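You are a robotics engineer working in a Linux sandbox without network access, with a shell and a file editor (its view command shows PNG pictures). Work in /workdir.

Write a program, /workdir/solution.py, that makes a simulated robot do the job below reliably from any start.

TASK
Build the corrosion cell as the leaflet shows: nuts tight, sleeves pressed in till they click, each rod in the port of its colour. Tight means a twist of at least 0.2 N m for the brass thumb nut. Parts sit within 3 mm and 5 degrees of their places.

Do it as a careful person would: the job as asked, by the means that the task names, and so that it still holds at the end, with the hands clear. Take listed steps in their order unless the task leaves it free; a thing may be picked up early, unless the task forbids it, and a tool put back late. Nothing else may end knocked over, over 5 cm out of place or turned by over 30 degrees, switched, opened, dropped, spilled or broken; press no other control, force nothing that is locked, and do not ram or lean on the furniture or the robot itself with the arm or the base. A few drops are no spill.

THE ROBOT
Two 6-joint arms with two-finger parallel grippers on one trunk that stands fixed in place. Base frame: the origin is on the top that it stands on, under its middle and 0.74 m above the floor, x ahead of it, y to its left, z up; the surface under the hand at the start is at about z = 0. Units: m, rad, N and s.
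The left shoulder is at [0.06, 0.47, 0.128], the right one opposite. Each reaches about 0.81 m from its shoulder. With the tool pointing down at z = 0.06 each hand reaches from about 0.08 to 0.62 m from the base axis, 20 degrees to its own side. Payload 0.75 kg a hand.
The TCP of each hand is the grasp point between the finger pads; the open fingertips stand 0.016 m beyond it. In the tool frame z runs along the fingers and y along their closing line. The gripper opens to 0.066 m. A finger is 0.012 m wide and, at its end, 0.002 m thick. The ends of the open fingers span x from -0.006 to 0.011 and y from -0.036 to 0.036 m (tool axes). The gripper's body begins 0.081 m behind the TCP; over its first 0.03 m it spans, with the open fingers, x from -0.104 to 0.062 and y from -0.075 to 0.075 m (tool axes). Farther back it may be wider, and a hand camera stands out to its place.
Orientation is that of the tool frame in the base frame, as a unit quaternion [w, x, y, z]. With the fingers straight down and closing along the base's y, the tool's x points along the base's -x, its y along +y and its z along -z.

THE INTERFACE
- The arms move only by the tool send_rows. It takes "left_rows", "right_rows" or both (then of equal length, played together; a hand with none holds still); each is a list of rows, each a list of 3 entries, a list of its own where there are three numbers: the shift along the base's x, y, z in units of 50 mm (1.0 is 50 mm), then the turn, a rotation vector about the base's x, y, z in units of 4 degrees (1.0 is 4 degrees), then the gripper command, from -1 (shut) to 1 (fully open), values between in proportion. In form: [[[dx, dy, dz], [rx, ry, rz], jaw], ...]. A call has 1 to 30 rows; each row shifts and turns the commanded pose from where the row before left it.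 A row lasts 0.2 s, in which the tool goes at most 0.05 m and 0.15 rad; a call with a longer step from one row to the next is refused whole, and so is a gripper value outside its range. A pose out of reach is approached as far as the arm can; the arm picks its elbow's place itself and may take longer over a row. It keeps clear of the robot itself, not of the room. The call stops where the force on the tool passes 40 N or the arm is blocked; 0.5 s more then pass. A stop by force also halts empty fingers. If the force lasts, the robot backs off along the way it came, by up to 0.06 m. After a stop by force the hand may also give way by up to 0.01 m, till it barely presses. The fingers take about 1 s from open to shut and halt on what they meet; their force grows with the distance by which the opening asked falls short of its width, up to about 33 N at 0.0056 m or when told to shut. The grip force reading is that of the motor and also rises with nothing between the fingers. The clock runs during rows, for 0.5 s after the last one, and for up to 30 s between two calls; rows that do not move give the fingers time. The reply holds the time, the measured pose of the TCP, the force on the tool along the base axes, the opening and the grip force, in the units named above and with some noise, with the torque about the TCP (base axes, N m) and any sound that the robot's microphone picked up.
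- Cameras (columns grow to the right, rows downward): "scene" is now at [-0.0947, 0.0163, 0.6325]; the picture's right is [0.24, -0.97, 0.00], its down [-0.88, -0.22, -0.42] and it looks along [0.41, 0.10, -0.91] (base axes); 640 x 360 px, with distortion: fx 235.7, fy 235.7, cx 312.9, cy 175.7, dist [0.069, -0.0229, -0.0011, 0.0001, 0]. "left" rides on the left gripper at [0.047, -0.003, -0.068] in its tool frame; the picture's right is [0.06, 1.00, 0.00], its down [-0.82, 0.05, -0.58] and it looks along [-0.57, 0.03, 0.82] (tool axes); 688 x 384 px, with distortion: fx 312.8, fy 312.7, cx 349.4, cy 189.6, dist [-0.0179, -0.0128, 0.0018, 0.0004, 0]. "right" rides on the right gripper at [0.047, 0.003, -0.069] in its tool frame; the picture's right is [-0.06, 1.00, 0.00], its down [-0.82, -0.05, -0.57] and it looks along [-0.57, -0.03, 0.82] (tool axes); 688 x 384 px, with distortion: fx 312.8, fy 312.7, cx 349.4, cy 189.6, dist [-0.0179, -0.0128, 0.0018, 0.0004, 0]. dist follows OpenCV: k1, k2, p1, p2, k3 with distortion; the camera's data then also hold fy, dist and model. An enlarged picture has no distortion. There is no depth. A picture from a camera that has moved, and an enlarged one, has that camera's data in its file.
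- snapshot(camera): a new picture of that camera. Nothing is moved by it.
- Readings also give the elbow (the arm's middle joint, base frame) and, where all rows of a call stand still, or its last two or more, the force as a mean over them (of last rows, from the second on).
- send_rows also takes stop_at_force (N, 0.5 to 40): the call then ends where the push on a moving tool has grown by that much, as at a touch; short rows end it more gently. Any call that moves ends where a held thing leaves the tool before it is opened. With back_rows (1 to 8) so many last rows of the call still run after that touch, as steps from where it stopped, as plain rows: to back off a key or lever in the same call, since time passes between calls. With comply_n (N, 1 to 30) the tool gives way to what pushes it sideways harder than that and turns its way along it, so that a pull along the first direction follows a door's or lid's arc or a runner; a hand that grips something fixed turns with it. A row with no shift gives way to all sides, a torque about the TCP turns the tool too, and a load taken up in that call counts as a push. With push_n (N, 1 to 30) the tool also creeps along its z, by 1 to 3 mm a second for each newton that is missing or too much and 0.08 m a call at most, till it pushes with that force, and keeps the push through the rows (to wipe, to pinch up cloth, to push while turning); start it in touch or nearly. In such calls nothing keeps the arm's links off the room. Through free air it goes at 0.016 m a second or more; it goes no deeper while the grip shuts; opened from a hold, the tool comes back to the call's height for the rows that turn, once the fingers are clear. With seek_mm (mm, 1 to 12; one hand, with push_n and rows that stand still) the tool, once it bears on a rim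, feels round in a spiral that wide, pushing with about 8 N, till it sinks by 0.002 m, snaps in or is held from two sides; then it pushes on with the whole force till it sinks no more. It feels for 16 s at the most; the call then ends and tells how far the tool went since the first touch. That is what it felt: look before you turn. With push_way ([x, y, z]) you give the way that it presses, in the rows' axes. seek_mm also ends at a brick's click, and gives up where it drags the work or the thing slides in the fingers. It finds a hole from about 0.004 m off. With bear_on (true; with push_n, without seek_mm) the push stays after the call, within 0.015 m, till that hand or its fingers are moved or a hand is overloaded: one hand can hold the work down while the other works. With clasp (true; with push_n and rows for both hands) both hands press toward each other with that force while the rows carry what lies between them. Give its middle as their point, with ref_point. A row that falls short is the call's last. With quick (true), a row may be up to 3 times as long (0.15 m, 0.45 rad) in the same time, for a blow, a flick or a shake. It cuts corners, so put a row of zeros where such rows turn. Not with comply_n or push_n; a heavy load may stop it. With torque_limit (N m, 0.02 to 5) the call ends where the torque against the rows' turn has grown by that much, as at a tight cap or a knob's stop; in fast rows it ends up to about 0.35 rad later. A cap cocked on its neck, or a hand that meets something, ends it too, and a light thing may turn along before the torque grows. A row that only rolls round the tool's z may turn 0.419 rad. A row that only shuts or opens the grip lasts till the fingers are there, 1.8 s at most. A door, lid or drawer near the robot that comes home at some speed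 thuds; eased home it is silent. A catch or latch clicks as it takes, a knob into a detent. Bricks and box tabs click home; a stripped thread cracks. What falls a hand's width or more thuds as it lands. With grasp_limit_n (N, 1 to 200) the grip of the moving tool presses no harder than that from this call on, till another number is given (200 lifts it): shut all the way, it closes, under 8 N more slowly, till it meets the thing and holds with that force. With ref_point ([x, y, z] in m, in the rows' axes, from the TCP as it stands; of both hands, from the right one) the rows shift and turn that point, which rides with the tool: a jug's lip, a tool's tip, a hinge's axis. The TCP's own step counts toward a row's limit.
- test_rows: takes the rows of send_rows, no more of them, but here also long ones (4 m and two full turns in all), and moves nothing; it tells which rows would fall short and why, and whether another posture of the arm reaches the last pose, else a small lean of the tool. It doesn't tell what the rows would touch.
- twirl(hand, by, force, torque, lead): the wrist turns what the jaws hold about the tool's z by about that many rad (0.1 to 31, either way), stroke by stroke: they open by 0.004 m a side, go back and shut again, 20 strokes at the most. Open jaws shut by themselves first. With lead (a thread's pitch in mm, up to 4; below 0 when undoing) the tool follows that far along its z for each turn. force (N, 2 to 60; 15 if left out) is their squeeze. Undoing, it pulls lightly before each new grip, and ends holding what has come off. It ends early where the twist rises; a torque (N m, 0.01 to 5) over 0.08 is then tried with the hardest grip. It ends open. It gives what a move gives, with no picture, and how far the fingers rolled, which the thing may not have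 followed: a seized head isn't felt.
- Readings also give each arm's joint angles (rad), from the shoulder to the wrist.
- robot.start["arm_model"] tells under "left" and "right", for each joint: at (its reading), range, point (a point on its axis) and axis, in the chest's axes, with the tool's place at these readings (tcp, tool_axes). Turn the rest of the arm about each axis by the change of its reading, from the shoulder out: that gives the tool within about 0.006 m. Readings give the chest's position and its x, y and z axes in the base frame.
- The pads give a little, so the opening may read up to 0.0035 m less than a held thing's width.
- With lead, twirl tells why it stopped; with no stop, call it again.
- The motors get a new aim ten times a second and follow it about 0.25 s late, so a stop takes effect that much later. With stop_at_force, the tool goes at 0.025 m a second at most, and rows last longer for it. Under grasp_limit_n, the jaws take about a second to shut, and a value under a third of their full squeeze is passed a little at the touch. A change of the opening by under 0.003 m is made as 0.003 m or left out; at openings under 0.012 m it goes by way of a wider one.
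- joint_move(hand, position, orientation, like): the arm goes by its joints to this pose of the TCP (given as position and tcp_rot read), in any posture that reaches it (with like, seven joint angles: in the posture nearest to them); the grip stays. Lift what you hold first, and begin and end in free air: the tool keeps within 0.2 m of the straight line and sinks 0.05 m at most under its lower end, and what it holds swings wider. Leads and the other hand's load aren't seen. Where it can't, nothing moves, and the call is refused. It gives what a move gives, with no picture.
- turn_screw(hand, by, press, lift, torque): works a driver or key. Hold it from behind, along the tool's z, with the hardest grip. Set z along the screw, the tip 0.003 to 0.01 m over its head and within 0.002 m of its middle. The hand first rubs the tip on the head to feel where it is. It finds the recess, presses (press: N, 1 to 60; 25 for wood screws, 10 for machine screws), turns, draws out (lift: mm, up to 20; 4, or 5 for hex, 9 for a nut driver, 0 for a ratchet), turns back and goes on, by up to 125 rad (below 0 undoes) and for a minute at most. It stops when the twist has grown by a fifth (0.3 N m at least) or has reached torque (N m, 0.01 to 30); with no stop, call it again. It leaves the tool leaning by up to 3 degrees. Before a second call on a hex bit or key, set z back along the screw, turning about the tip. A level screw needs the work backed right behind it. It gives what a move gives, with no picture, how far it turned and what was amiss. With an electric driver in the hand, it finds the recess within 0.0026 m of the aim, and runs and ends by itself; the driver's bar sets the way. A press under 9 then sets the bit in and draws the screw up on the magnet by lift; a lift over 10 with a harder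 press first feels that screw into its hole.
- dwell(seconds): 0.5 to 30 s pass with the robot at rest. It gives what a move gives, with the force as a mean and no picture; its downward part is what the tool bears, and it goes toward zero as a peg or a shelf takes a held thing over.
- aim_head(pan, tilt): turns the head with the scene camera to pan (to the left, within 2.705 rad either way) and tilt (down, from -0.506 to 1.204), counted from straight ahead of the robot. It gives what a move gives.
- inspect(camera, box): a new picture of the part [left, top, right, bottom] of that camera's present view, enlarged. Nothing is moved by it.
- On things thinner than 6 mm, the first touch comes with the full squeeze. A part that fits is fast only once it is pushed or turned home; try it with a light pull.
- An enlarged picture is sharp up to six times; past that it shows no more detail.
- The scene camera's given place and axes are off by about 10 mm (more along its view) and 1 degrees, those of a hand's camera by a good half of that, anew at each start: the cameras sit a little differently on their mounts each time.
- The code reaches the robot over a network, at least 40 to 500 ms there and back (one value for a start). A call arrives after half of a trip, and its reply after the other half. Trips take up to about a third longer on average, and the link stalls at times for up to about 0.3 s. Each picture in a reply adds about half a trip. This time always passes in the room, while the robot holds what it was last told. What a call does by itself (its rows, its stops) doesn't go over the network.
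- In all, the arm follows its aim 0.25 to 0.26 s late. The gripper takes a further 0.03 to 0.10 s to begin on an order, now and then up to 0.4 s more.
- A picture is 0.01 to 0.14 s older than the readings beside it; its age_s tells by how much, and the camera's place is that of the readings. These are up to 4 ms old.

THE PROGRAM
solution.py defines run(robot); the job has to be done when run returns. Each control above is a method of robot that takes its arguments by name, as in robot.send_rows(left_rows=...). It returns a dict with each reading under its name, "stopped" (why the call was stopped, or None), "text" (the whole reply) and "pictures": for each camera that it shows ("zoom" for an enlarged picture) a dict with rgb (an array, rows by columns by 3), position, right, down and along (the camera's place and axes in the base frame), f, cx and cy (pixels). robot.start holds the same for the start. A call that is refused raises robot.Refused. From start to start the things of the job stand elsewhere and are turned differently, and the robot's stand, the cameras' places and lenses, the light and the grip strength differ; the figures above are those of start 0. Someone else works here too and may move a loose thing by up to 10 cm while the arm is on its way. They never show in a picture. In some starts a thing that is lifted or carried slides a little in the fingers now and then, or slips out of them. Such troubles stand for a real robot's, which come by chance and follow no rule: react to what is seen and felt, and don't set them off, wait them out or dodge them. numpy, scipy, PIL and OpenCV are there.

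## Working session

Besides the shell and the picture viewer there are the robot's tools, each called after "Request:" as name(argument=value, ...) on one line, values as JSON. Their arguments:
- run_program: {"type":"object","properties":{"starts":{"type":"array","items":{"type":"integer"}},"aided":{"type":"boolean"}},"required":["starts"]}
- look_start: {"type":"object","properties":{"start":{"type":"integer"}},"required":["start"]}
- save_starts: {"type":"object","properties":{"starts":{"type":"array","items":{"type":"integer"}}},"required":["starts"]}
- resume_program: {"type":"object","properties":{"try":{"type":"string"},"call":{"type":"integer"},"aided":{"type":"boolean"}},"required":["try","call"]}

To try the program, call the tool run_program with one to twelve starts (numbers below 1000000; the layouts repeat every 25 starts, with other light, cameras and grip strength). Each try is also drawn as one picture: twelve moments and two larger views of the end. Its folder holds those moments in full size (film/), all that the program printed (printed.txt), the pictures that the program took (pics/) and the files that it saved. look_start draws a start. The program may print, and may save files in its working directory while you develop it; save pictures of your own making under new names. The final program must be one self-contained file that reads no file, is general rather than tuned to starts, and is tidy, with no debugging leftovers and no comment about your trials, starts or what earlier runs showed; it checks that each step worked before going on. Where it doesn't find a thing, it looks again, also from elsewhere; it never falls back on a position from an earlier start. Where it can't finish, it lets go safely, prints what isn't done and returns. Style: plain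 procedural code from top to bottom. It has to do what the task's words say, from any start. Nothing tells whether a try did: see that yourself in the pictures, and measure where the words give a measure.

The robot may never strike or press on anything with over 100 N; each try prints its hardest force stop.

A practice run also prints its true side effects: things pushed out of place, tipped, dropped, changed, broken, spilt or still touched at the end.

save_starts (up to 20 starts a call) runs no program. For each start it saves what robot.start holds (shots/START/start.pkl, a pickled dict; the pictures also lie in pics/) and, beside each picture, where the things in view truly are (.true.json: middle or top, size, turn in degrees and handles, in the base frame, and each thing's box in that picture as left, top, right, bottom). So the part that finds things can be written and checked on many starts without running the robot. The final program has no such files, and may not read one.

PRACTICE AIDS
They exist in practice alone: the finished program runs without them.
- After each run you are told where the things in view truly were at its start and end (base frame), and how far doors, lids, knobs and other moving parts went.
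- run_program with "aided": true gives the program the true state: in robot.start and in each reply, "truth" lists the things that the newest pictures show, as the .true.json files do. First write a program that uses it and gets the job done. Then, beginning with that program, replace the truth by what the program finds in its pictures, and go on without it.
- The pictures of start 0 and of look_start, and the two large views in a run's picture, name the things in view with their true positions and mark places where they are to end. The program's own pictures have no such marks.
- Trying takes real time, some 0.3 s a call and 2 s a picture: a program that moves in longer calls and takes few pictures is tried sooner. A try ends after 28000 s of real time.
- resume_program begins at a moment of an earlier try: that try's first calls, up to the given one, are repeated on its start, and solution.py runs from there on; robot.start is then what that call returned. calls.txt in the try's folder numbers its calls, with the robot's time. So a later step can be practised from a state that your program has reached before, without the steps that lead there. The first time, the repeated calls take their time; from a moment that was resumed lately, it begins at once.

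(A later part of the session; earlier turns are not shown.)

```bash
cd /workdir && cat src/a_geometry.py src/b_parts.py src/c_vision.py
```

```text
"""Builds the corrosion cell: jar, gasket, lid, thumb nuts, port sleeves and rods.

The scene camera finds the parts roughly. Each hand camera is calibrated against
its own fingers and a large part, and then measures every part and every seat by
fitting a model of its edges. Poses are 4 x 4 matrices in the base frame.
"""
import math

import cv2
import numpy as np
from scipy.optimize import linear_sum_assignment
from scipy.spatial.transform import Rotation

MM = 0.001
DEG = math.pi / 180
UP = np.array([0.0, 0.0, 1.0])


# ---------------------------------------------------------------- poses

def rot_y(a):
    c, s = math.cos(a), math.sin(a)
    return np.array([[c, 0, s], [0, 1, 0], [-s, 0, c]])


def rot_z(a):
    c, s = math.cos(a), math.sin(a)
    return np.array([[c, -s, 0], [s, c, 0], [0, 0, 1]])


def rot_exp(w):
    return cv2.Rodrigues(np.array(w, float))[0]


def rot_log(R):
    return Rotation.from_matrix(R).as_rotvec()


def pose(p=(0, 0, 0), R=None):
    T = np.eye(4)
    T[:3, 3] = p
    if R is not None:
        T[:3, :3] = R
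    return T


def inverse(T):
    return pose(-T[:3, :3].T @ T[:3, 3], T[:3, :3].T)


def apply(T, points):
    return np.asarray(points) @ T[:3, :3].T + T[:3, 3]


def shifted(T, d):
    return pose(T[:3, 3] + d, T[:3, :3])


def raised(T, height):
    return shifted(T, height * UP)


def nudged(T, x):
    """T shifted by x[:3] and turned by x[3:] in its own axes."""
    return T @ pose(x[:3], rot_exp(x[3:6]))


def difference(A, B):
    """The nudge that takes pose A to pose B."""
    D = inverse(A) @ B
    return np.r_[D[:3, 3], rot_log(D[:3, :3])]


def upright(x, y, z=0.0, yaw=0.0):
    return pose((x, y, z), rot_z(yaw))


def yaw_of(T):
    return math.atan2(T[1, 0] - T[0, 1], T[0, 0] + T[1, 1])


def tilt_of(T):
    return math.acos(min(1.0, max(-1.0, T[2, 2])))


def wrap(a):
    return (a + math.pi) % (2 * math.pi) - math.pi


def polar(radius, angle):
    return radius * math.cos(angle), radius * math.sin(angle)


def length(v):
    return float(np.linalg.norm(v))


def apart(A, B):
    """Level distance between two poses."""
    return length(A[:2, 3] - B[:2, 3])


# ---------------------------------------------------------------- the arms

SHOULDER = {"left": np.array([0.06, 0.47, 0.128]), "right": np.array([0.06, -0.47, 0.128])}
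UPPER_ARM = np.array([0.05955, 0.0, 0.3])
FOREARM = 0.3
HAND = 0.1997
JOINT_LOW = np.array([-3.05, -1.81, 0.2, -3.05, -1.83, -3.05])
JOINT_HIGH = np.array([3.05, 1.22, 3.1, 3.05, 2.199, 3.05])
CAMERA_MOUNT = {
    side: pose((0.047, -0.0027 * s, -0.0688), rot_z(-3.44 * DEG * s) @ rot_y(-0.6125) @ rot_z(math.pi / 2))
    for side, s in (("left", 1), ("right", -1))}


def forward(side, q):
    R = rot_z(q[0]) @ rot_y(q[1])
    p = SHOULDER[side] + R @ UPPER_ARM
    R = R @ rot_y(q[2])
    p = p + R[:, 2] * FOREARM
    R = R @ rot_z(q[3]) @ rot_y(q[4]) @ rot_z(q[5])
    return pose(p + R[:, 2] * HAND, R)


def backward(side, T):
    """Joint angles for a tool pose, elbow up; None beyond the arm's length."""
    w = T[:3, 3] - T[:3, 2] * HAND - SHOULDER[side]
    upper, crook = length(UPPER_ARM), math.atan2(UPPER_ARM[0], UPPER_ARM[2])
    c = (w @ w - upper ** 2 - FOREARM ** 2) / (2 * upper * FOREARM)
    if abs(c) > 1:
        return None
    bend = math.acos(c)
    waist = math.atan2(w[1], w[0])
    lean = math.atan2(math.hypot(w[0], w[1]), w[2]) - math.atan2(FOREARM * math.sin(bend), upper + FOREARM * c)
    M = (rot_z(waist) @ rot_y(lean + bend)).T @ T[:3, :3]
    return np.array([waist, lean - crook, bend + crook, math.atan2(M[1, 2], M[0, 2]),
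                     math.acos(min(1.0, max(-1.0, M[2, 2]))), math.atan2(M[2, 1], -M[2, 0])])


def tool_axes(heading, pitch=0.0):
    """Fingers down, the camera looking toward heading; with pitch the fingertips lead that way."""
    return rot_z(heading) @ rot_y(math.pi - pitch)


def bearing(side, p):
    return math.atan2(p[1] - SHOULDER[side][1], p[0] - SHOULDER[side][0])


# ---------------------------------------------------------------- the parts
# Sizes in mm, from the middle of each part's foot.

STUDS = [polar(65, a * DEG) for a in (0, 125, -125)]
PORTS = [("green", (0, 0, 28.2))] + [
    (colour, polar(33, a * DEG) + (10.0,))
    for colour, a in (("red", 72), ("red", 288), ("yellow", 216), ("blue", 144), ("purple", 0))]
SPIGOT = 9 * MM
RACK_SLOTS = (np.arange(6) - 2.5) * 46 * MM


def part_model(rims, flanks, solids, tubes=None, faint=6.0):
    """Edges to be seen, and tubes (x, y, z0, z1, outer radius, inner radius) to keep clear of."""
    tubes = [s + (-99,) for s in solids] if tubes is None else tubes
    rims, flanks, solids, tubes = ([tuple(v * MM for v in e) for e in es] for es in (rims, flanks, solids, tubes))
    return {"rims": rims, "flanks": flanks, "solids": solids, "tubes": np.array(tubes), "faint": faint,
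            "middle": float(np.mean([r[2] for r in rims])), "top": max(t[3] for t in tubes),
            "radius": max(math.hypot(t[0], t[1]) + t[4] for t in tubes)}


def rod_kind(colour):
    return "long rod" if colour == "green" else "rod"


def rod_model(shaft):
    return part_model([(0, 0, shaft + 23.8, 7.9), (0, 0, shaft + 0.2, 7.9), (0, 0, 3.6, 3.95)],
                      [(0, 0, shaft + 1, shaft + 23, 8), (0, 0, 5, shaft - 2, 4)],
                      [(0, 0, 3, shaft, 3.9), (0, 0, shaft, shaft + 24, 7.9), (0, 0, shaft + 24, shaft + 34, 2.5)])


MODELS = {
    "stand": part_model([(0, 0, 15.4, 77.4), (0, 0, 15.4, 52)] + [(x, y, 120, 3) for x, y in STUDS],
                        [(x, y, 22, 116, 3.95) for x, y in STUDS],
                        [(0, 0, 0, 15.4, 77.4)] + [(x, y, 0, 119, 3.95) for x, y in STUDS], faint=5.0),
    "jar": part_model([(0, 0, 81.5, 50), (0, 0, 81.5, 47.1), (0, 0, 0.3, 50), (0, 0, 3, 47.1)],
                      [(0, 0, 5, 78, 50)], [], [(0, 0, 0, 82, 50, 47), (0, 0, 0, 3, 50, -99)], faint=2.5),
    "gasket": part_model([(0, 0, 10.9, 55.8), (0, 0, 10.9, 43.8)], [], [], [(0, 0, 0, 11, 56, 44)]),
    "lid": part_model([(0, 0, 10, 78.1), (0, 0, 28.2, 13.7)] + [(x, y, 10, 13.83) for _, (x, y, _) in PORTS[1:]]
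                      + [(x, y, 9.5, 4.5) for x, y in STUDS], [],
                      [(0, 0, 0, 9.5, 78), (0, 0, 0, 28.2, 13.9)]),
    "nut": part_model([(0, 0, 16, 13.0), (0, 0, 15.2, 4.3), (0, 0, 4.5, 13.5)], [(0, 0, 5.5, 14.5, 13.5)],
                      [(0, 0, 4.5, 15, 13.0), (0, 0, 0, 4.5, 8)], [(0, 0, 0, 16, 13.8, -99)]),
    "sleeve": part_model([(0, 0, 22.4, 10.45), (0, 0, 22.1, 4.3), (0, 0, 9.3, 10.45), (0, 0, 0.5, 6.7)],
                         [(0, 0, 10, 21.5, 10.5), (0, 0, 3, 8, 7)], [(0, 0, 9, 22.4, 10.35), (0, 0, 1.5, 9, 6.9)]),
    "rod": rod_model(89),
    "long rod": rod_model(107),
}

# How each part is gripped: the height of the pinch on the part, how far the fingertips reach
# past it, its distance from the part's axis, the width there, and the opening before.
GRIPS = {kind: dict(zip(("height", "depth", "aside", "width", "opening"), np.array(values) * MM)) for kind, values in {
    "jar": (70, 10, 48.5, 3, 24), "gasket": (6.5, 4, 50, 12, 26), "lid": (20.5, 6, 0, 28, 44),
    "nut": (11, 6, 0, 27, 42), "sleeve": (17, 5, 0, 21, 35), "rod": (103, 8, 0, 16, 28),
    "long rod": (121, 8, 0, 16, 28)}.items()}


# ---------------------------------------------------------------- keeping clear

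FULL_OPENING = 66 * MM
TIP = np.array([2.5, 0.0, 16.0]) * MM
FINGER_EDGES = np.array([[(7.5, 1.73, 16), (14.91, 17.79, -20)], [(7.5, -0.08, 16), (-2.5, -0.08, 16)],
                         [(-2.5, -0.08, 16), (-18.71, 4.6, -30)]]) * MM


def finger_section(h):
    """Least and most x and y of a shut finger, h mm behind its tip."""
    return -2.5 - 0.352 * h, 7.5 + 0.21 * h + 0.4 * max(0, h - 48), 0.1 * h, min(1.7 + 0.446 * h, 14 + 0.13 * h)


def lattice(x0, x1, y0, y1, z0, z1, step):
    axes = [np.linspace(a, b, int(math.ceil((b - a) / step)) + 1) for a, b in ((x0, x1), (y0, y1), (z0, z1))]
    return np.stack(np.meshgrid(*axes), -1).reshape(-1, 3)


def padded(points, margin):
    return np.c_[points, np.full(len(points), margin)] * MM


FINGER_POINTS = np.vstack([padded(lattice(*finger_section(h), 16 - h, 16 - h, 5 + 0.1 * h), 0.06 * h)
                           for h in (0, 5, 11, 18, 26, 35, 45, 55, 66, 78)])
BODY_POINTS = np.vstack([
    padded(lattice(-18, 18, -68, 68, -84, -71, 13), 11), padded(lattice(-20, 10, -12, 12, -190, -100, 30), 24),
    padded(lattice(34, 54, 0, 0, -79, -79, 10), 18), padded(lattice(-92, -48, -12, 12, -122, -106, 24), 21)])


def hand_points(opening):
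    """Balls (x, y, z, radius) that cover the gripper, in the tool's frame."""
    finger = FINGER_POINTS + (0, opening / 2, 0, 0)
    return np.vstack([finger, finger * (1, -1, 1, 1), BODY_POINTS])


def load_points(kind, grip):
    """Balls that cover a part held at this pose in the tool's frame."""
    points = []
    for x, y, z0, z1, radius, _ in MODELS[kind]["tubes"]:
        a = np.linspace(0, 2 * math.pi, 24 if radius > 0.02 else 6, endpoint=False)
        for z in np.linspace(z0, z1, 2 + int((z1 - z0) / 0.015)):
            points.append(np.c_[x + radius * np.cos(a), y + radius * np.sin(a), np.full(len(a), z)])
    points = apply(grip, np.vstack(points))
    return np.c_[points, np.full(len(points), 0.005)]


def obstacles(things, without=()):
    """Upright tubes and boxes (pose, half sizes) for the robot's own stand and the things on the bench."""
    tubes = [(0, 0, 0, 0.03, 0.055, -1), (0, 0, 0, 0.13, 0.045, -1)]
    for x, y, _ in SHOULDER.values():
        tubes += [(x, y, 0, 0.02, 0.112, -1), (x, y, 0, 0.16, 0.062, -1)]
    boxes = [(pose((-0.08, 0, 0.36), rot_y(-0.31)), (0.035, 0.035, 0.3))]
    for thing in things:
        T = thing["pose"]
        if any(thing is other for other in without) or T is None:
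            continue
        if thing["kind"] == "leaflet":
            boxes.append((T @ pose((0.088, 0, 0.125), rot_y(0.548)), (0.012, 0.22, 0.158)))
            boxes.append((T @ pose((0.14, 0, 0.04)), (0.08, 0.21, 0.05)))
        elif thing["kind"] == "rack":
            boxes.append((T @ pose((0, 0, 0.02)), (0.021, 0.139, 0.023)))
        else:
            for x, y, z0, z1, outer, inner in MODELS[thing["kind"]]["tubes"]:
                low, high = apply(T, [(x, y, z0), (x, y, z1)])
                if tilt_of(T) < 0.3:
                    tubes.append((*(low[:2] + high[:2]) / 2, low[2], high[2], outer, inner))
                else:
                    boxes.append((pose((low + high) / 2, T[:3, :3]), (outer, outer, (z1 - z0) / 2)))
    return np.array(tubes), boxes


def distances(points, around):
    """Distance from each point to the nearest obstacle, the bench's top included."""
    tubes, boxes = around
    r = np.hypot(points[:, :1] - tubes[:, 0], points[:, 1:2] - tubes[:, 1])
    a = np.maximum(r - tubes[:, 4], tubes[:, 5] - r)
    b = np.maximum(points[:, 2:3] - tubes[:, 3], tubes[:, 2] - points[:, 2:3])
    nearest = np.where((a > 0) & (b > 0), np.hypot(a, b), np.maximum(a, b)).min(1)
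    for T, half in boxes:
        e = abs((points - T[:3, 3]) @ T[:3, :3]) - half
        nearest = np.minimum(nearest, np.linalg.norm(np.maximum(e, 0), axis=1) + np.minimum(e.max(1), 0))
    return nearest


def clearance(side, q, T, balls, around):
    """The least gap between the obstacles and the forearm at q or the balls of the hand at T."""
    R = rot_z(q[0]) @ rot_y(q[1])
    elbow = SHOULDER[side] + R @ UPPER_ARM
    forearm = elbow + np.outer((0, 0.1, 0.15, 0.2, 0.25, 0.3), (R @ rot_y(q[2]))[:, 2])
    points = np.vstack([apply(T, balls[:, :3]), forearm])
    radii = np.r_[balls[:, 3], np.full(len(forearm), 0.042)]
    over_bench = (points[:, 2] - radii + np.where(radii < 0.003, 0.006, 0)).min()
    return min(over_bench, (distances(points, around) - radii).min())


# ---------------------------------------------------------------- pictures

def given_pose(picture):
    u, _, v = np.linalg.svd(np.c_[picture["right"], picture["down"], picture["along"]])
    return pose(picture["position"], u @ v)


def make_view(picture, camera):
    """A picture with its lens and the pose of its camera."""
    return {"rgb": cv2.GaussianBlur(picture["rgb"].astype(np.float32), (0, 0), 0.7), "camera": camera,
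            "f": np.array([picture["f"], picture.get("fy", picture["f"])]),
            "centre": np.array([picture["cx"], picture["cy"]]),
            "dist": np.array(picture.get("dist", np.zeros(5)), float),
            "size": np.array(picture["rgb"].shape[1::-1]), "hidden": None}


def project(view, points):
    """Pixels of points; those far outside the lens's field land far outside the picture."""
    X = (np.asarray(points, float) - view["camera"][:3, 3]) @ view["camera"][:3, :3]
    n = X[..., :2] / np.maximum(X[..., 2:], 0.003)
    x, y, k = n[..., 0], n[..., 1], view["dist"]
    r2 = np.minimum(x * x + y * y, 3.0)
    s = 1 + r2 * (k[0] + r2 * (k[1] + r2 * k[4]))
    xy = np.clip(x * y, -3, 3)
    bent = np.stack([x * s + 2 * k[2] * xy + k[3] * (r2 + 2 * np.minimum(x * x, 3)),
                     y * s + 2 * k[3] * xy + k[2] * (r2 + 2 * np.minimum(y * y, 3))], -1)
    return np.where(X[..., 2:] > 0.003, view["centre"] + view["f"] * bent, -1e4)


def on_plane(view, pixels, z):
    """Where the rays through these pixels meet the level plane at height z."""
    K = np.array([[view["f"][0], 0, view["centre"][0]], [0, view["f"][1], view["centre"][1]], [0, 0, 1]])
    n = cv2.undistortPoints(np.array(pixels, float).reshape(-1, 1, 2), K, view["dist"]).reshape(-1, 2)
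    rays = np.c_[n, np.ones(len(n))] @ view["camera"][:3, :3].T
    eye = view["camera"][:3, 3]
    return eye + rays * ((z - eye[2]) / np.minimum(rays[:, 2], -1e-3))[:, None]


def sample(image, pixels):
    m = np.clip(pixels, -50, 5000).astype(np.float32)
    shape = m.shape[:-1]
    m = m.reshape(-1, shape[-1], 2)
    out = cv2.remap(image, m, None, cv2.INTER_LINEAR, borderMode=cv2.BORDER_REPLICATE)
    return out.reshape(shape + image.shape[2:])


def in_sight(view, pixels, margin=3):
    ok = ((pixels > margin) & (pixels < view["size"] - 1 - margin)).all(-1)
    if view["hidden"] is not None:
        i = np.clip(pixels, 0, view["size"] - 1).astype(int)
        ok &= view["hidden"][i[..., 1], i[..., 0]] == 0
    return ok


# ---------------------------------------------------------------- fitting edge models
# A model has rims (x, y, z, radius), flanks (x, y, z0, z1, radius) of upright
# cylinders, and solids (x, y, z0, z1, radius) that hide what lies behind them.

def blocked(solids, points, eye):
    """Which points are hidden from the eye by one of these upright cylinders."""
    out = np.zeros(len(points), bool)
    d = eye - points
    dz = np.where(abs(d[:, 2]) < 1e-9, 1e-9, d[:, 2])
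    flat = np.maximum((d[:, :2] ** 2).sum(1), 1e-12)
    for x, y, z0, z1, radius in solids:
        a, b = (z0 + 0.3 * MM - points[:, 2]) / dz, (z1 - 0.3 * MM - points[:, 2]) / dz
        first, last = np.maximum(np.minimum(a, b), 0), np.minimum(np.maximum(a, b), 1)
        to = np.array([x, y]) - points[:, :2]
        t = np.clip((to * d[:, :2]).sum(1) / flat, first, np.maximum(first, last))
        out |= (first < last) & (np.linalg.norm(to - t[:, None] * d[:, :2], axis=1) < radius - 0.15 * MM)
    return out


def outline(model, T, view, others=(), spacing=3.0):
    """Visible edge points of a model at pose T: points, tangents (both in its frame) and edge numbers."""
    eye = apply(inverse(T), view["camera"][:3, 3])
    step = spacing * length(eye - (0, 0, model["middle"])) / view["f"][0]
    points, tangents, numbers = [], [], []
    for x, y, z, radius in model["rims"]:
        a = np.linspace(0, 2 * math.pi, int(np.clip(2 * math.pi * radius / step, 16, 160)), endpoint=False)
        points.append(np.c_[x + radius * np.cos(a), y + radius * np.sin(a), np.full(len(a), z)])
        tangents.append(np.c_[-np.sin(a), np.cos(a), 0 * a])
        numbers.append(np.full(len(a), len(numbers)))
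    for x, y, z0, z1, radius in model["flanks"]:
        toward = math.atan2(eye[1] - y, eye[0] - x)
        spread = math.acos(min(1.0, radius / max(math.hypot(eye[0] - x, eye[1] - y), 1e-6)))
        z = np.linspace(z0, z1, int(np.clip((z1 - z0) / step, 4, 30)) if spread > 0.3 else 0)
        both = [np.c_[np.tile(np.add((x, y), polar(radius, toward + s * spread)), (len(z), 1)), z] for s in (1, -1)]
        points.append(np.vstack(both))
        tangents.append(np.repeat([UP, -UP], len(z), axis=0))
        numbers.append(np.full(2 * len(z), len(numbers)))
    points, tangents, numbers = np.vstack(points), np.vstack(tangents), np.concatenate(numbers)
    ok = ~blocked(model["solids"], points, eye) & in_sight(view, project(view, apply(T, points)))
    for solids, S in others:
        wider = [(x, y, z0 - MM, z1 + MM, r + MM) for x, y, z0, z1, r in solids]
        ok &= ~blocked(wider, apply(inverse(S) @ T, points), apply(inverse(S), view["camera"][:3, 3]))
    return points[ok], tangents[ok], numbers[ok]


def edge_normals(view, T, points, tangents):
    pixels = project(view, apply(T, points))
    along = project(view, apply(T, points + 1e-4 * tangents)) - pixels
    normals = np.c_[along[:, 1], -along[:, 0]]
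    return pixels, normals / np.maximum(np.linalg.norm(normals, axis=1), 1e-9)[:, None]


def find_edges(view, pixels, normals, reach):
    """Offset and contrast of the clearest edge near each pixel, along its normal."""
    t = np.arange(-reach - 1, reach + 1.01, 0.5)
    profile = sample(view["rgb"], pixels[:, None] + normals[:, None] * t[:, None])
    level = profile.mean((1, 2))[:, None]
    slope = np.linalg.norm(profile[:, 3:] - profile[:, :-3], axis=2) / np.sqrt(level / 100 + 0.15)
    t = t[:-3] + 0.75
    peak = np.zeros_like(slope)
    peak[:, 1:-1] = slope[:, 1:-1] * (slope[:, 1:-1] >= slope[:, 2:]) * (slope[:, 1:-1] > slope[:, :-2])
    i = np.clip((np.sqrt(peak) / (1 + (t / reach) ** 2)).argmax(1), 1, len(t) - 2)
    k = np.arange(len(pixels))
    a, b, c = slope[k, i - 1], slope[k, i], slope[k, i + 1]
    return t[i] + 0.25 * np.clip((a - c) / np.minimum(a - 2 * b + c, -1e-6), -1, 1), peak[k, i]


def fit_edges(views, edges_of, guess, doubt, reach, faint=6.0):
    """Moves a pose from the guess till the edges lie on the pictures' edges.

    doubt is the guess's spread along and about its own axes, reach the widest
    search in metres. Returns the pose, the share of edge points that were met
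    and the pose's covariance.
    """
    doubt = np.maximum(np.array(doubt, float), 1e-7)
    T, share, weight = guess, 0.0, np.diag(1 / doubt ** 2)
    for part in (1.0, 1.0, 0.6, 0.35, 0.2, 0.1, 0.0, 0.0):
        rows, offsets, trust, scales = [], [], [], []
        for view in views:
            points, tangents = edges_of(T, view)[:2]
            if len(points) < 6:
                continue
            distance = length(apply(T, points.mean(0)) - view["camera"][:3, 3])
            window = max(2.0, part * reach * view["f"][0] / distance)
            pixels, normals = edge_normals(view, T, points, tangents)
            offset, contrast = find_edges(view, pixels, normals, window)
            rows.append(np.stack([((project(view, apply(nudged(T, 1e-5 * e), points)) - pixels) * normals).sum(1)
                                  for e in np.eye(6)], 1) / 1e-5)
            offsets.append(offset)
            trust.append(np.clip(contrast / faint - 0.5, 0, 1))
            scales.append(np.full(len(points), window / 3))
        if not rows:
            return guess, 0.0, np.diag(doubt ** 2)
        J, offset, trust, scale = np.vstack(rows), *map(np.concatenate, (offsets, trust, scales))
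        back, x = difference(T, guess), np.zeros(6)
        for widen in (3, 2, 1, 1, 1):
            w = trust / (1 + ((offset - J @ x) / (scale * widen)) ** 2) ** 2 / (3 * scale) ** 2
            weight = J.T @ (J * w[:, None]) + np.diag(1 / doubt ** 2)
            x = np.linalg.solve(weight, J.T @ (w * offset) + back / doubt ** 2)
        T = nudged(T, x)
        share = float(((abs(offset - J @ x) < 1.0) & (trust > 0.3)).mean()) * min(1.0, len(offset) / 30)
    return T, share, np.linalg.inv(weight)


def fit_model(views, model, guess, doubt, reach, others=()):
    return fit_edges(views, lambda T, view: outline(model, T, view, others), guess, doubt, reach, model["faint"])


def edge_scores(view, model, T, shifts, blur, others=()):
    """How well the model's edges meet the picture's when it is shifted by each of these."""
    points, tangents, _ = outline(model, T, view, others)
    if len(points) < 12:
        return np.zeros(len(shifts))
    some = np.linspace(0, len(points) - 1, min(len(points), 110)).astype(int)
    normals = edge_normals(view, T, points[some], tangents[some])[1]
    pixels = project(view, apply(T, points[some]) + shifts[:, None])
    soft = cv2.GaussianBlur(view["rgb"], (0, 0), blur)
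    soft = np.sqrt(soft + 15) * 20
    du, dv = (sample(cv2.Sobel(soft, cv2.CV_32F, *d) / 8 * blur * 2.5, pixels) for d in ((1, 0), (0, 1)))
    across = np.linalg.norm(du * normals[:, :1] + dv * normals[:, 1:], axis=2)
    along = np.linalg.norm(du * normals[:, 1:] - dv * normals[:, :1], axis=2)
    seen = in_sight(view, pixels)
    return (np.tanh((across - along) / (2 * model["faint"])) * seen).sum(1) / np.maximum(seen.sum(1), 0.7 * len(some))


def search_model(view, model, guess, radius, doubt, others=(), turns=(0.0,), count=4):
    """Fits of a model at the best matching places within a radius of the guess, the best first."""
    distance = length(apply(guess, (0, 0, model["middle"])) - view["camera"][:3, 3])
    step = max(radius / 45, 0.8 * MM, 1.5 * distance / view["f"][0])
    ticks = np.arange(-int(radius / step), int(radius / step) + 1) * step
    shifts = np.array([(x, y, 0) for x in ticks for y in ticks if math.hypot(x, y) <= radius])
    blur, starts = max(1.0, 0.6 * step * view["f"][0] / distance), []
    for turn in turns:
        T = guess @ upright(0, 0, 0, turn)
        scores = edge_scores(view, model, T, shifts, blur, others)
        for _ in range(count):
            i = scores.argmax()
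            starts.append((scores[i], shifted(T, shifts[i])))
            scores[np.linalg.norm(shifts - shifts[i], axis=1) < 3 * step] = -1
    starts.sort(key=lambda start: -start[0])
    fits = [fit_model([view], model, T, doubt, 2 * step + doubt[2] / 2, others) for _, T in starts[:count]]
    return sorted(fits, key=lambda fit: -fit[1])
```

```bash
cd /workdir && cat src/d_motion.py src/e_look.py
```

```text
# ---------------------------------------------------------------- moving

ENCODER_STEP = 2 * math.pi / 4096
DITHER = (1.6, -1.4, 1.2, -1.0, 0.8, -0.5, 0.0)
SHOULDER_JOINT, ROLL_JOINT = np.eye(6)[1], np.eye(6)[5]


class Trouble(Exception):
    """A step did not work out as planned."""


def new_arm(robot, side, things):
    arm = {"robot": robot, "side": side, "things": things, "opening": FULL_OPENING, "load": None, "grip": None,
           "base": np.eye(4), "offsets": np.zeros(6), "mount": CAMERA_MOUNT[side], "fingers": CAMERA_MOUNT[side],
           "sightings": [], "bias": np.zeros(6)}
    take_reply(arm, robot.start)
    lose_command(arm)
    return arm


def take_reply(arm, reply):
    side = arm["side"]
    q = np.array(reply[side + "_joint angles"])[[0, 1, 3, 4, 5, 6]]
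    arm["q"] = np.round(q / ENCODER_STEP) * ENCODER_STEP * ((-1, 1, 1, -1, 1, -1) if side == "left" else 1)
    arm["width"] = reply[side + "_gripper_width"]
    arm["force"] = np.array(reply.get(side + "_mean force", reply[side + "_ft_force"]))
    arm["reply"] = reply
    return reply


def hand_at(arm, q=None):
    """Where the hand truly is at these joint readings (the latest, if none are given)."""
    return arm["base"] @ forward(arm["side"], (arm["q"] if q is None else q) + arm["offsets"])


def camera_at(arm, q=None):
    return hand_at(arm, q) @ arm["mount"]


def joints_for(arm, T):
    """The joint readings that put the hand at T; None if the arm cannot take them."""
    q = backward(arm["side"], inverse(arm["base"]) @ T)
    if q is None or (q < JOINT_LOW + 0.03).any() or (q > JOINT_HIGH - 0.03).any() or q[4] < 0.25 or abs(q[3]) > 2:
        return None
    return q - arm["offsets"]


def need_joints(arm, T):
    q = joints_for(arm, T)
    if q is None:
        raise Trouble("a pose is out of the %s arm's reach" % arm["side"])
    return q


def strain(q):
    """How awkward a posture is: nearly stretched, twisted or close to a joint's end."""
    return (6 * max(0, 0.8 - q[2]) ** 2 + 25 * max(0, 0.56 - q[2]) + 0.3 * q[3] ** 2 + 0.02 * q[5] ** 2
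            + 8 * max(0, abs(q[5]) - 2.8) + 8 * max(0, q[4] - 2.05) + 3 * max(0, 0.6 - q[4])
            + 4 * max(0, q[2] - 2.75) + 4 * max(0, -1.3 - q[1]))


def leverage(q):
    """The lever, in m, with which the arm's weight bears on its shoulder."""
    return (rot_y(q[1]) @ UPPER_ARM)[0] + 0.62 * FOREARM * math.sin(q[1] + q[2])


def friction(q):
    """How far each joint trails its command, in rad."""
    return np.array([2.5, 3.3 + 35 * abs(leverage(q)), 8, 3.3, 4.5, 2]) * 0.001


def command_for(arm, q):
    """The pose to command so that the sagging joints come to rest at q."""
    return forward(arm["side"], q - arm["bias"] - np.array([0, 68 * leverage(q) - 2, 6, 0, 2.5, 0]) * 0.001)


def lose_command(arm):
    """After a stop the robot commands about the pose that it stood in."""
    arm["aim"], arm["command"], arm["sure"] = arm["q"].copy(), forward(arm["side"], arm["q"]), False


def regain_command(arm):
    """Sets the commanded pose outright, in free air."""
    side, arm["bias"] = arm["side"], np.zeros(6)
    T = command_for(arm, arm["aim"])
    x, y, z, w = Rotation.from_matrix(T[:3, :3]).as_quat().tolist()
    try:
        reply = arm["robot"].joint_move(hand=side, position=T[:3, 3].tolist(), orientation=[w, x, y, z],
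                                        like=list(arm["reply"][side + "_joint angles"]))
        arm["sure"] = not take_reply(arm, reply)["stopped"]
    except arm["robot"].Refused:
        pass
    arm["command"] = T


def rows_between(poses, opening):
    """Rows that lead through these poses."""
    rows, jaw = [], float(np.clip(2 * opening / FULL_OPENING - 1, -1, 1))
    for A, B in zip(poses, poses[1:]):
        shift, turn = B[:3, 3] - A[:3, 3], rot_log(B[:3, :3] @ A[:3, :3].T)
        rolls = length(shift) < 1e-9 and length(np.cross(turn, A[:3, 2])) < 1e-9
        n = max(1, math.ceil(max(length(shift) / 0.048, length(turn) / (0.41 if rolls else 0.145))))
        rows += [[np.round(shift / n / 0.05, 7).tolist(), np.round(turn / n / (4 * DEG), 7).tolist(), jaw]] * n
    return rows


def play(arm, path, **options):
    """Runs the joints through a path, a row for each step. Returns why it stopped, or None."""
    commands = [arm["command"]] + [command_for(arm, q) for q in path]
    rows, arm["sounds"] = rows_between(commands, arm["opening"]), ""
    for i in range(0, len(rows), 30):
        reply = take_reply(arm, arm["robot"].send_rows(**{arm["side"] + "_rows": rows[i:i + 30]}, **options))
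        arm["sounds"] += reply["text"]
        if reply["stopped"] or "push_n" in options or "out of reach" in reply["text"]:
            lose_command(arm)
            return reply["stopped"]
    arm["aim"], arm["command"] = np.array(path[-1]), commands[-1]
    return None


def play_freely(arm, path):
    stopped = play(arm, path)
    if stopped:
        raise Trouble("the %s arm was stopped on its way: %s" % (arm["side"], stopped))


def set_opening(arm, opening, **options):
    arm["opening"] = opening
    return play(arm, [arm["aim"]], **options)


def roll(arm, to, step=0.4, **options):
    """Turns the last joint alone."""
    start = arm["aim"][5]
    angles = np.linspace(start, to, 1 + math.ceil(abs(to - start) / step + 1e-6))
    return play(arm, [np.r_[arm["aim"][:5], a] for a in angles], **options)


def learn_sag(arm, gain):
    """Takes over a share of the gap between the joints' readings and what the command should give."""
    gap = gain * (arm["q"] - arm["aim"])
    arm["aim"], arm["bias"] = arm["aim"] + gap, arm["bias"] + gap


def against_friction(start, path):
    """The path with each joint led by its friction while it moves, and centred again at the end."""
    steps = np.diff(np.vstack([start] + list(path)), axis=0)
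    lead = friction(path[-1]) * np.tanh(steps * len(path) / 0.002)
    return list(np.array(path) + lead) + [path[-1] + lead[-1], path[-1]]


def straight_path(arm, A, B, step):
    shift, turn = B[:3, 3] - A[:3, 3], rot_log(B[:3, :3] @ A[:3, :3].T)
    n = max(1, math.ceil(max(length(shift) / step, length(turn) / (step * 5))))
    return [need_joints(arm, pose(A[:3, 3] + shift * t, rot_exp(turn * t) @ A[:3, :3]))
            for t in np.arange(1, n + 1) / n]


def glide(arm, T, step=0.012):
    """Moves the hand straight to T."""
    play_freely(arm, against_friction(arm["aim"], straight_path(arm, hand_at(arm, arm["aim"]), T, step)))


def settle(arm, T, level=1.0 * MM, height=1.5 * MM, tries=4):
    """Corrects the hand till it reads as being at T."""
    for attempt in range(tries):
        error = hand_at(arm)[:3, 3] - T[:3, 3]
        if length(error[:2]) < level and abs(error[2]) < height:
            return
        learn_sag(arm, 0.9 if attempt == 0 else 0.6)
        glide(arm, T)


def balls_of(arm):
    balls = hand_points(max(arm["opening"], arm["width"]))
    return balls if arm["load"] is None else np.vstack([balls, load_points(arm["load"]["kind"], arm["grip"])])


def route(arm, goal):
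    """Joint waypoints to the goal that keep clear of everything, by way of raised poses where needed."""
    side, start, balls = arm["side"], arm["aim"], balls_of(arm)
    around = obstacles(arm["things"], [arm["load"]])
    gap = lambda q: clearance(side, q, hand_at(arm, q), balls, around)
    ends = [(hand_at(arm, q)[:3, 3], min(gap(q), 0.015) - 0.002) for q in (start, goal)]

    def is_clear(a, b):
        n = 2 + int(length((b - a) * (0.6, 0.6, 0.45, 0.2, 0.22, 0.11)) / 0.012)
        for t in sorted(np.arange(1, n + 1) / n, key=lambda t: (t * 7.3) % 1):
            q = a + (b - a) * t
            p = hand_at(arm, q)[:3, 3]
            if gap(q) < min([0.022] + [g + 0.15 * max(0, length(p - e) - 0.02) for e, g in ends]):
                return False
        return True

    def lifts(q):
        """Postures above q: straight up while the arm reaches, then drawn back at the shoulder."""
        chains, T = [[q]], hand_at(arm, q)
        for height in (0.04, 0.08, 0.13, 0.19, 0.26):
            up = joints_for(arm, raised(T, height))
            last = chains[-1][-1]
            if up is None or up[2] < 0.45 or abs(up - last).max() > 0.8:
                up = last + (0, -0.12, 0, 0, min(0.1, max(0, 2.12 - last[4])), 0)
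            chains.append(chains[-1] + [up])
        return chains

    ups, downs, known = lifts(start), lifts(goal), {}
    for i, j in sorted(np.ndindex(6, 6), key=lambda ij: (sum(ij), abs(ij[0] - ij[1]))):
        way = ups[i] + downs[j][::-1]
        legs = [("across", i, j)] + [("up", k) for k in range(i)] + [("down", k) for k in range(j)]
        pairs = [(ups[i][-1], downs[j][-1])] + list(zip(ups[i], ups[i][1:])) + list(zip(downs[j], downs[j][1:]))
        if all(known[leg] if leg in known else known.setdefault(leg, is_clear(*pair)) for leg, pair in zip(legs, pairs)):
            return way
    raise Trouble("the %s arm finds no clear way" % side)


def travel_joints(arm, goal):
    """Goes to a posture by a clear route, easing in and out."""
    way = np.array(route(arm, goal))
    marks = [0.0]
    for a, b in zip(way, way[1:]):
        A, B = forward(arm["side"], a), forward(arm["side"], b)
        marks.append(marks[-1] + max(1e-6, length(B[:3, 3] - A[:3, 3]) / 0.04, abs(b - a).max() / 0.14))
    n = math.ceil(marks[-1] * (1.0 if arm["load"] is None else 1.3)) + 3
    pace = np.minimum(1.0, np.minimum(np.arange(1, n + 1), np.arange(n, 0, -1)) / 3)
    at = np.cumsum(pace) / pace.sum() * marks[-1]
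    path = np.stack([np.interp(at, marks, way[:, j]) for j in range(6)], 1)
    shake = [goal + (friction(goal) + 0.0015) * a for a in DITHER[2:]]
    if arm["sure"]:
        play_freely(arm, list(path[:-1]) + shake)
    else:
        play_freely(arm, path)
        regain_command(arm)
        play_freely(arm, shake)
    learn_sag(arm, 0.8)


def travel(arm, T):
    travel_joints(arm, need_joints(arm, T))


def park(arm):
    """Lifts the arm out of the other's way and of the scene camera's view."""
    travel_joints(arm, np.array([0.55 if arm["side"] == "left" else -0.55, -0.35, 1.5, 0.0, 1.75, 0.0]))


# ---------------------------------------------------------------- the hand cameras

UPRIGHT = 0.004                 # how far, in rad, a standing part may seem to lean to a calibrated camera
LOOK = np.array([-0.31, 0.0, 0.951])    # the line of sight, in the tool's axes, that stays clear of the fingers


def finger_mask(view, hand, opening):
    mask = np.zeros(view["size"][::-1], np.uint8)
    for s in (1, -1):
        corners = [(x * MM, s * (y * MM + opening / 2), (16 - h) * MM) for h in (0, 20, 40, 58)
                   for x in finger_section(h)[:2] for y in finger_section(h)[2:]]
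        pixels = np.clip(project(view, apply(hand, corners)), -4000, 4000)
        cv2.fillConvexPoly(mask, cv2.convexHull(pixels.astype(np.int32)), 1)
    return cv2.dilate(mask, np.ones((3, 3), np.uint8), iterations=2 + int(view["f"][0] / 300))


def zoom_box(view, points, least):
    """The box of a camera's whole picture that holds these points, at least `least` pixels wide."""
    pixels = np.clip(project(view, points), 0, view["size"])
    shape = view["size"] / view["size"][0]
    span = min(view["size"][0], max(least, *((np.ptp(pixels, axis=0) + 16) / shape))) * shape
    corner = np.clip((pixels.min(0) + pixels.max(0) - span) / 2, 0, view["size"] - span)
    return [int(v) for v in (*corner, *(corner + span))]


def look(arm, points=None):
    """A calibrated view from the hand's camera, enlarged on these points if some are given."""
    side, robot = arm["side"], arm["robot"]
    box = None
    if points is not None:
        box = zoom_box(make_view(robot.start["pictures"][side], camera_at(arm)), points, 120)
    if box is None or box[2] - box[0] > 600:
        picture = robot.snapshot(camera=side)["pictures"][side]
    else:
        picture = robot.inspect(camera=side, box=box)["pictures"]["zoom"]
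    q = backward(side, given_pose(picture) @ inverse(CAMERA_MOUNT[side]))
    if q is not None and abs(q - arm["q"]).max() < 0.03:
        arm["q"] = q
    view = make_view(picture, camera_at(arm))
    view["q"] = arm["q"]
    view["hidden"] = finger_mask(view, hand_at(arm), arm["width"])
    return view


def extent(kind, T, margin=0.0):
    """The corners of a box round a part."""
    r, top = MODELS[kind]["radius"] + margin, MODELS[kind]["top"]
    return apply(T, [polar(r, a) + (z,) for a in np.arange(8) * math.pi / 4 for z in (0, top)])


def finger_edges(opening):
    t = np.linspace(0.08, 0.95, 16)[:, None]
    lines = [(edge + (0, opening / 2, 0)) * (1, s, 1) for s in (1, -1) for edge in FINGER_EDGES]
    return (np.vstack([a + (b - a) * t for a, b in lines]),
            np.vstack([np.tile((b - a) / length(b - a), (len(t), 1)) for a, b in lines]))


def calibrate_fingers(arm):
    """Finds the fingers in the hand's own camera, which sits differently on its mount each time."""
    side, views = arm["side"], []
    for opening in (0.02, FULL_OPENING):
        set_opening(arm, opening)
        picture = arm["robot"].inspect(camera=side, box=[170, 90, 530, 290])["pictures"]["zoom"]
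        views.append(dict(make_view(picture, CAMERA_MOUNT[side]), edges=finger_edges(arm["width"])))
    guesses = [pose(CAMERA_MOUNT[side][:3, :3] @ (u, v, 0)) for u in (0, -0.007, 0.007) for v in (0, -0.007, 0.007)]
    T, share, _ = max((fit_edges(views, lambda T, view: view["edges"], guess, [0.007] * 3 + [0.012] * 3, 0.006, 12)
                       for guess in guesses), key=lambda fit: fit[1])
    if share < 0.6:
        return False
    arm["mount"] = arm["fingers"] = inverse(T) @ CAMERA_MOUNT[side]
    return True


def robust_fit(misfit, x, priors):
    """Gauss-Newton steps on residuals in units of their spread; large ones, but for the priors, count less."""
    for _ in range(3):
        r = misfit(x)
        J = np.stack([(misfit(x + 1e-5 * e) - r) / 1e-5 for e in np.eye(len(x))], 1)
        w = np.ones(len(r))
        for _ in range(5):
            step = np.linalg.lstsq(J * w[:, None], -r * w, rcond=None)[0]
            w[priors:] = (1 + ((r + J @ step)[priors:] / 2.5) ** 2) ** -0.5
        x = x + step
    return x


def calibrate_arm(arm):
    """Fits the joints' offsets and the camera's mount to all sightings of large parts so far."""
    side, sightings = arm["side"], arm["sightings"]
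    marks = {s["mark"]: inverse(arm["base"]) @ camera_at(arm, s["q"]) @ s["seen"] for s in sightings}
    spread = np.array([0.001, 0.006, 0.008, 0.04, 0.04, 0.04, 0.002, 0.001, 0.003, 0.005, 0.008, 0.005])

    def unpack(x):
        places = {mark: upright(T[0, 3] + d[0], T[1, 3] + d[1], 0, yaw_of(T) + d[2])
                  for (mark, T), d in zip(marks.items(), x[12:].reshape(-1, 3))}
        return x[:6], nudged(np.eye(4), x[6:12]) @ arm["fingers"], places

    def misfit(x):
        offsets, mount, places = unpack(x)
        return np.concatenate([x[:12] / spread] + [
            s["weight"] @ difference(s["seen"], inverse(forward(side, s["q"] + offsets) @ mount)
                                     @ raised(places[s["mark"]], s["z"])) for s in sightings])

    x = np.r_[arm["offsets"], difference(np.eye(4), arm["mount"] @ inverse(arm["fingers"])), np.zeros(3 * len(marks))]
    arm["offsets"], arm["mount"], places = unpack(robust_fit(misfit, x, 12))
    return {mark: arm["base"] @ T for mark, T in places.items()}


def add_sighting(arm, view, T, covariance, mark, z=0.0):
    floor = np.diag([0.2 * MM] * 3 + [0.001] * 3) ** 2
    arm["sightings"].append({"q": view["q"], "seen": inverse(view["camera"]) @ T, "mark": mark, "z": z,
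                             "weight": np.linalg.inv(np.linalg.cholesky(covariance + floor))})
    return calibrate_arm(arm)[mark]


def viewpoint(arm, target, distance, heading=0.0, pitch=0.0, margin=0.02):
    """A clear pose that has the camera look at a point, with about this heading (from the arm's own) and pitch."""
    side, balls, around = arm["side"], balls_of(arm), obstacles(arm["things"], [arm["load"]])
    wishes = [(abs(turn) + 2.5 * abs(lean) + 12 * far, turn, lean, far)
              for turn in np.arange(-9, 9) * 20 * DEG for lean in np.arange(-3, 5) * 10 * DEG for far in (0, 0.04, 0.09)]
    best = None
    for cost, turn, lean, far in sorted(wishes):
        if best is not None and cost >= best[0]:
            break
        R = tool_axes(bearing(side, target) + heading + turn, pitch + lean)
        T = pose(target - R @ (LOOK * (distance + far) + CAMERA_MOUNT[side][:3, 3]), R)
        q = joints_for(arm, T)
        if q is not None and (best is None or cost + strain(q) < best[0]):
            if clearance(side, q, T, balls, around) > margin:
                best = (cost + strain(q), T)
    if best is None:
        raise Trouble("the %s arm finds no place to look from" % side)
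    return best[1]


def screens(things, part):
    """The things near a part that may hide some of it."""
    return [(MODELS[t["kind"]]["solids"], t["pose"]) for t in things
            if t is not part and t["kind"] in MODELS and t["pose"] is not None and apart(t["pose"], part["pose"]) < 0.2]
```

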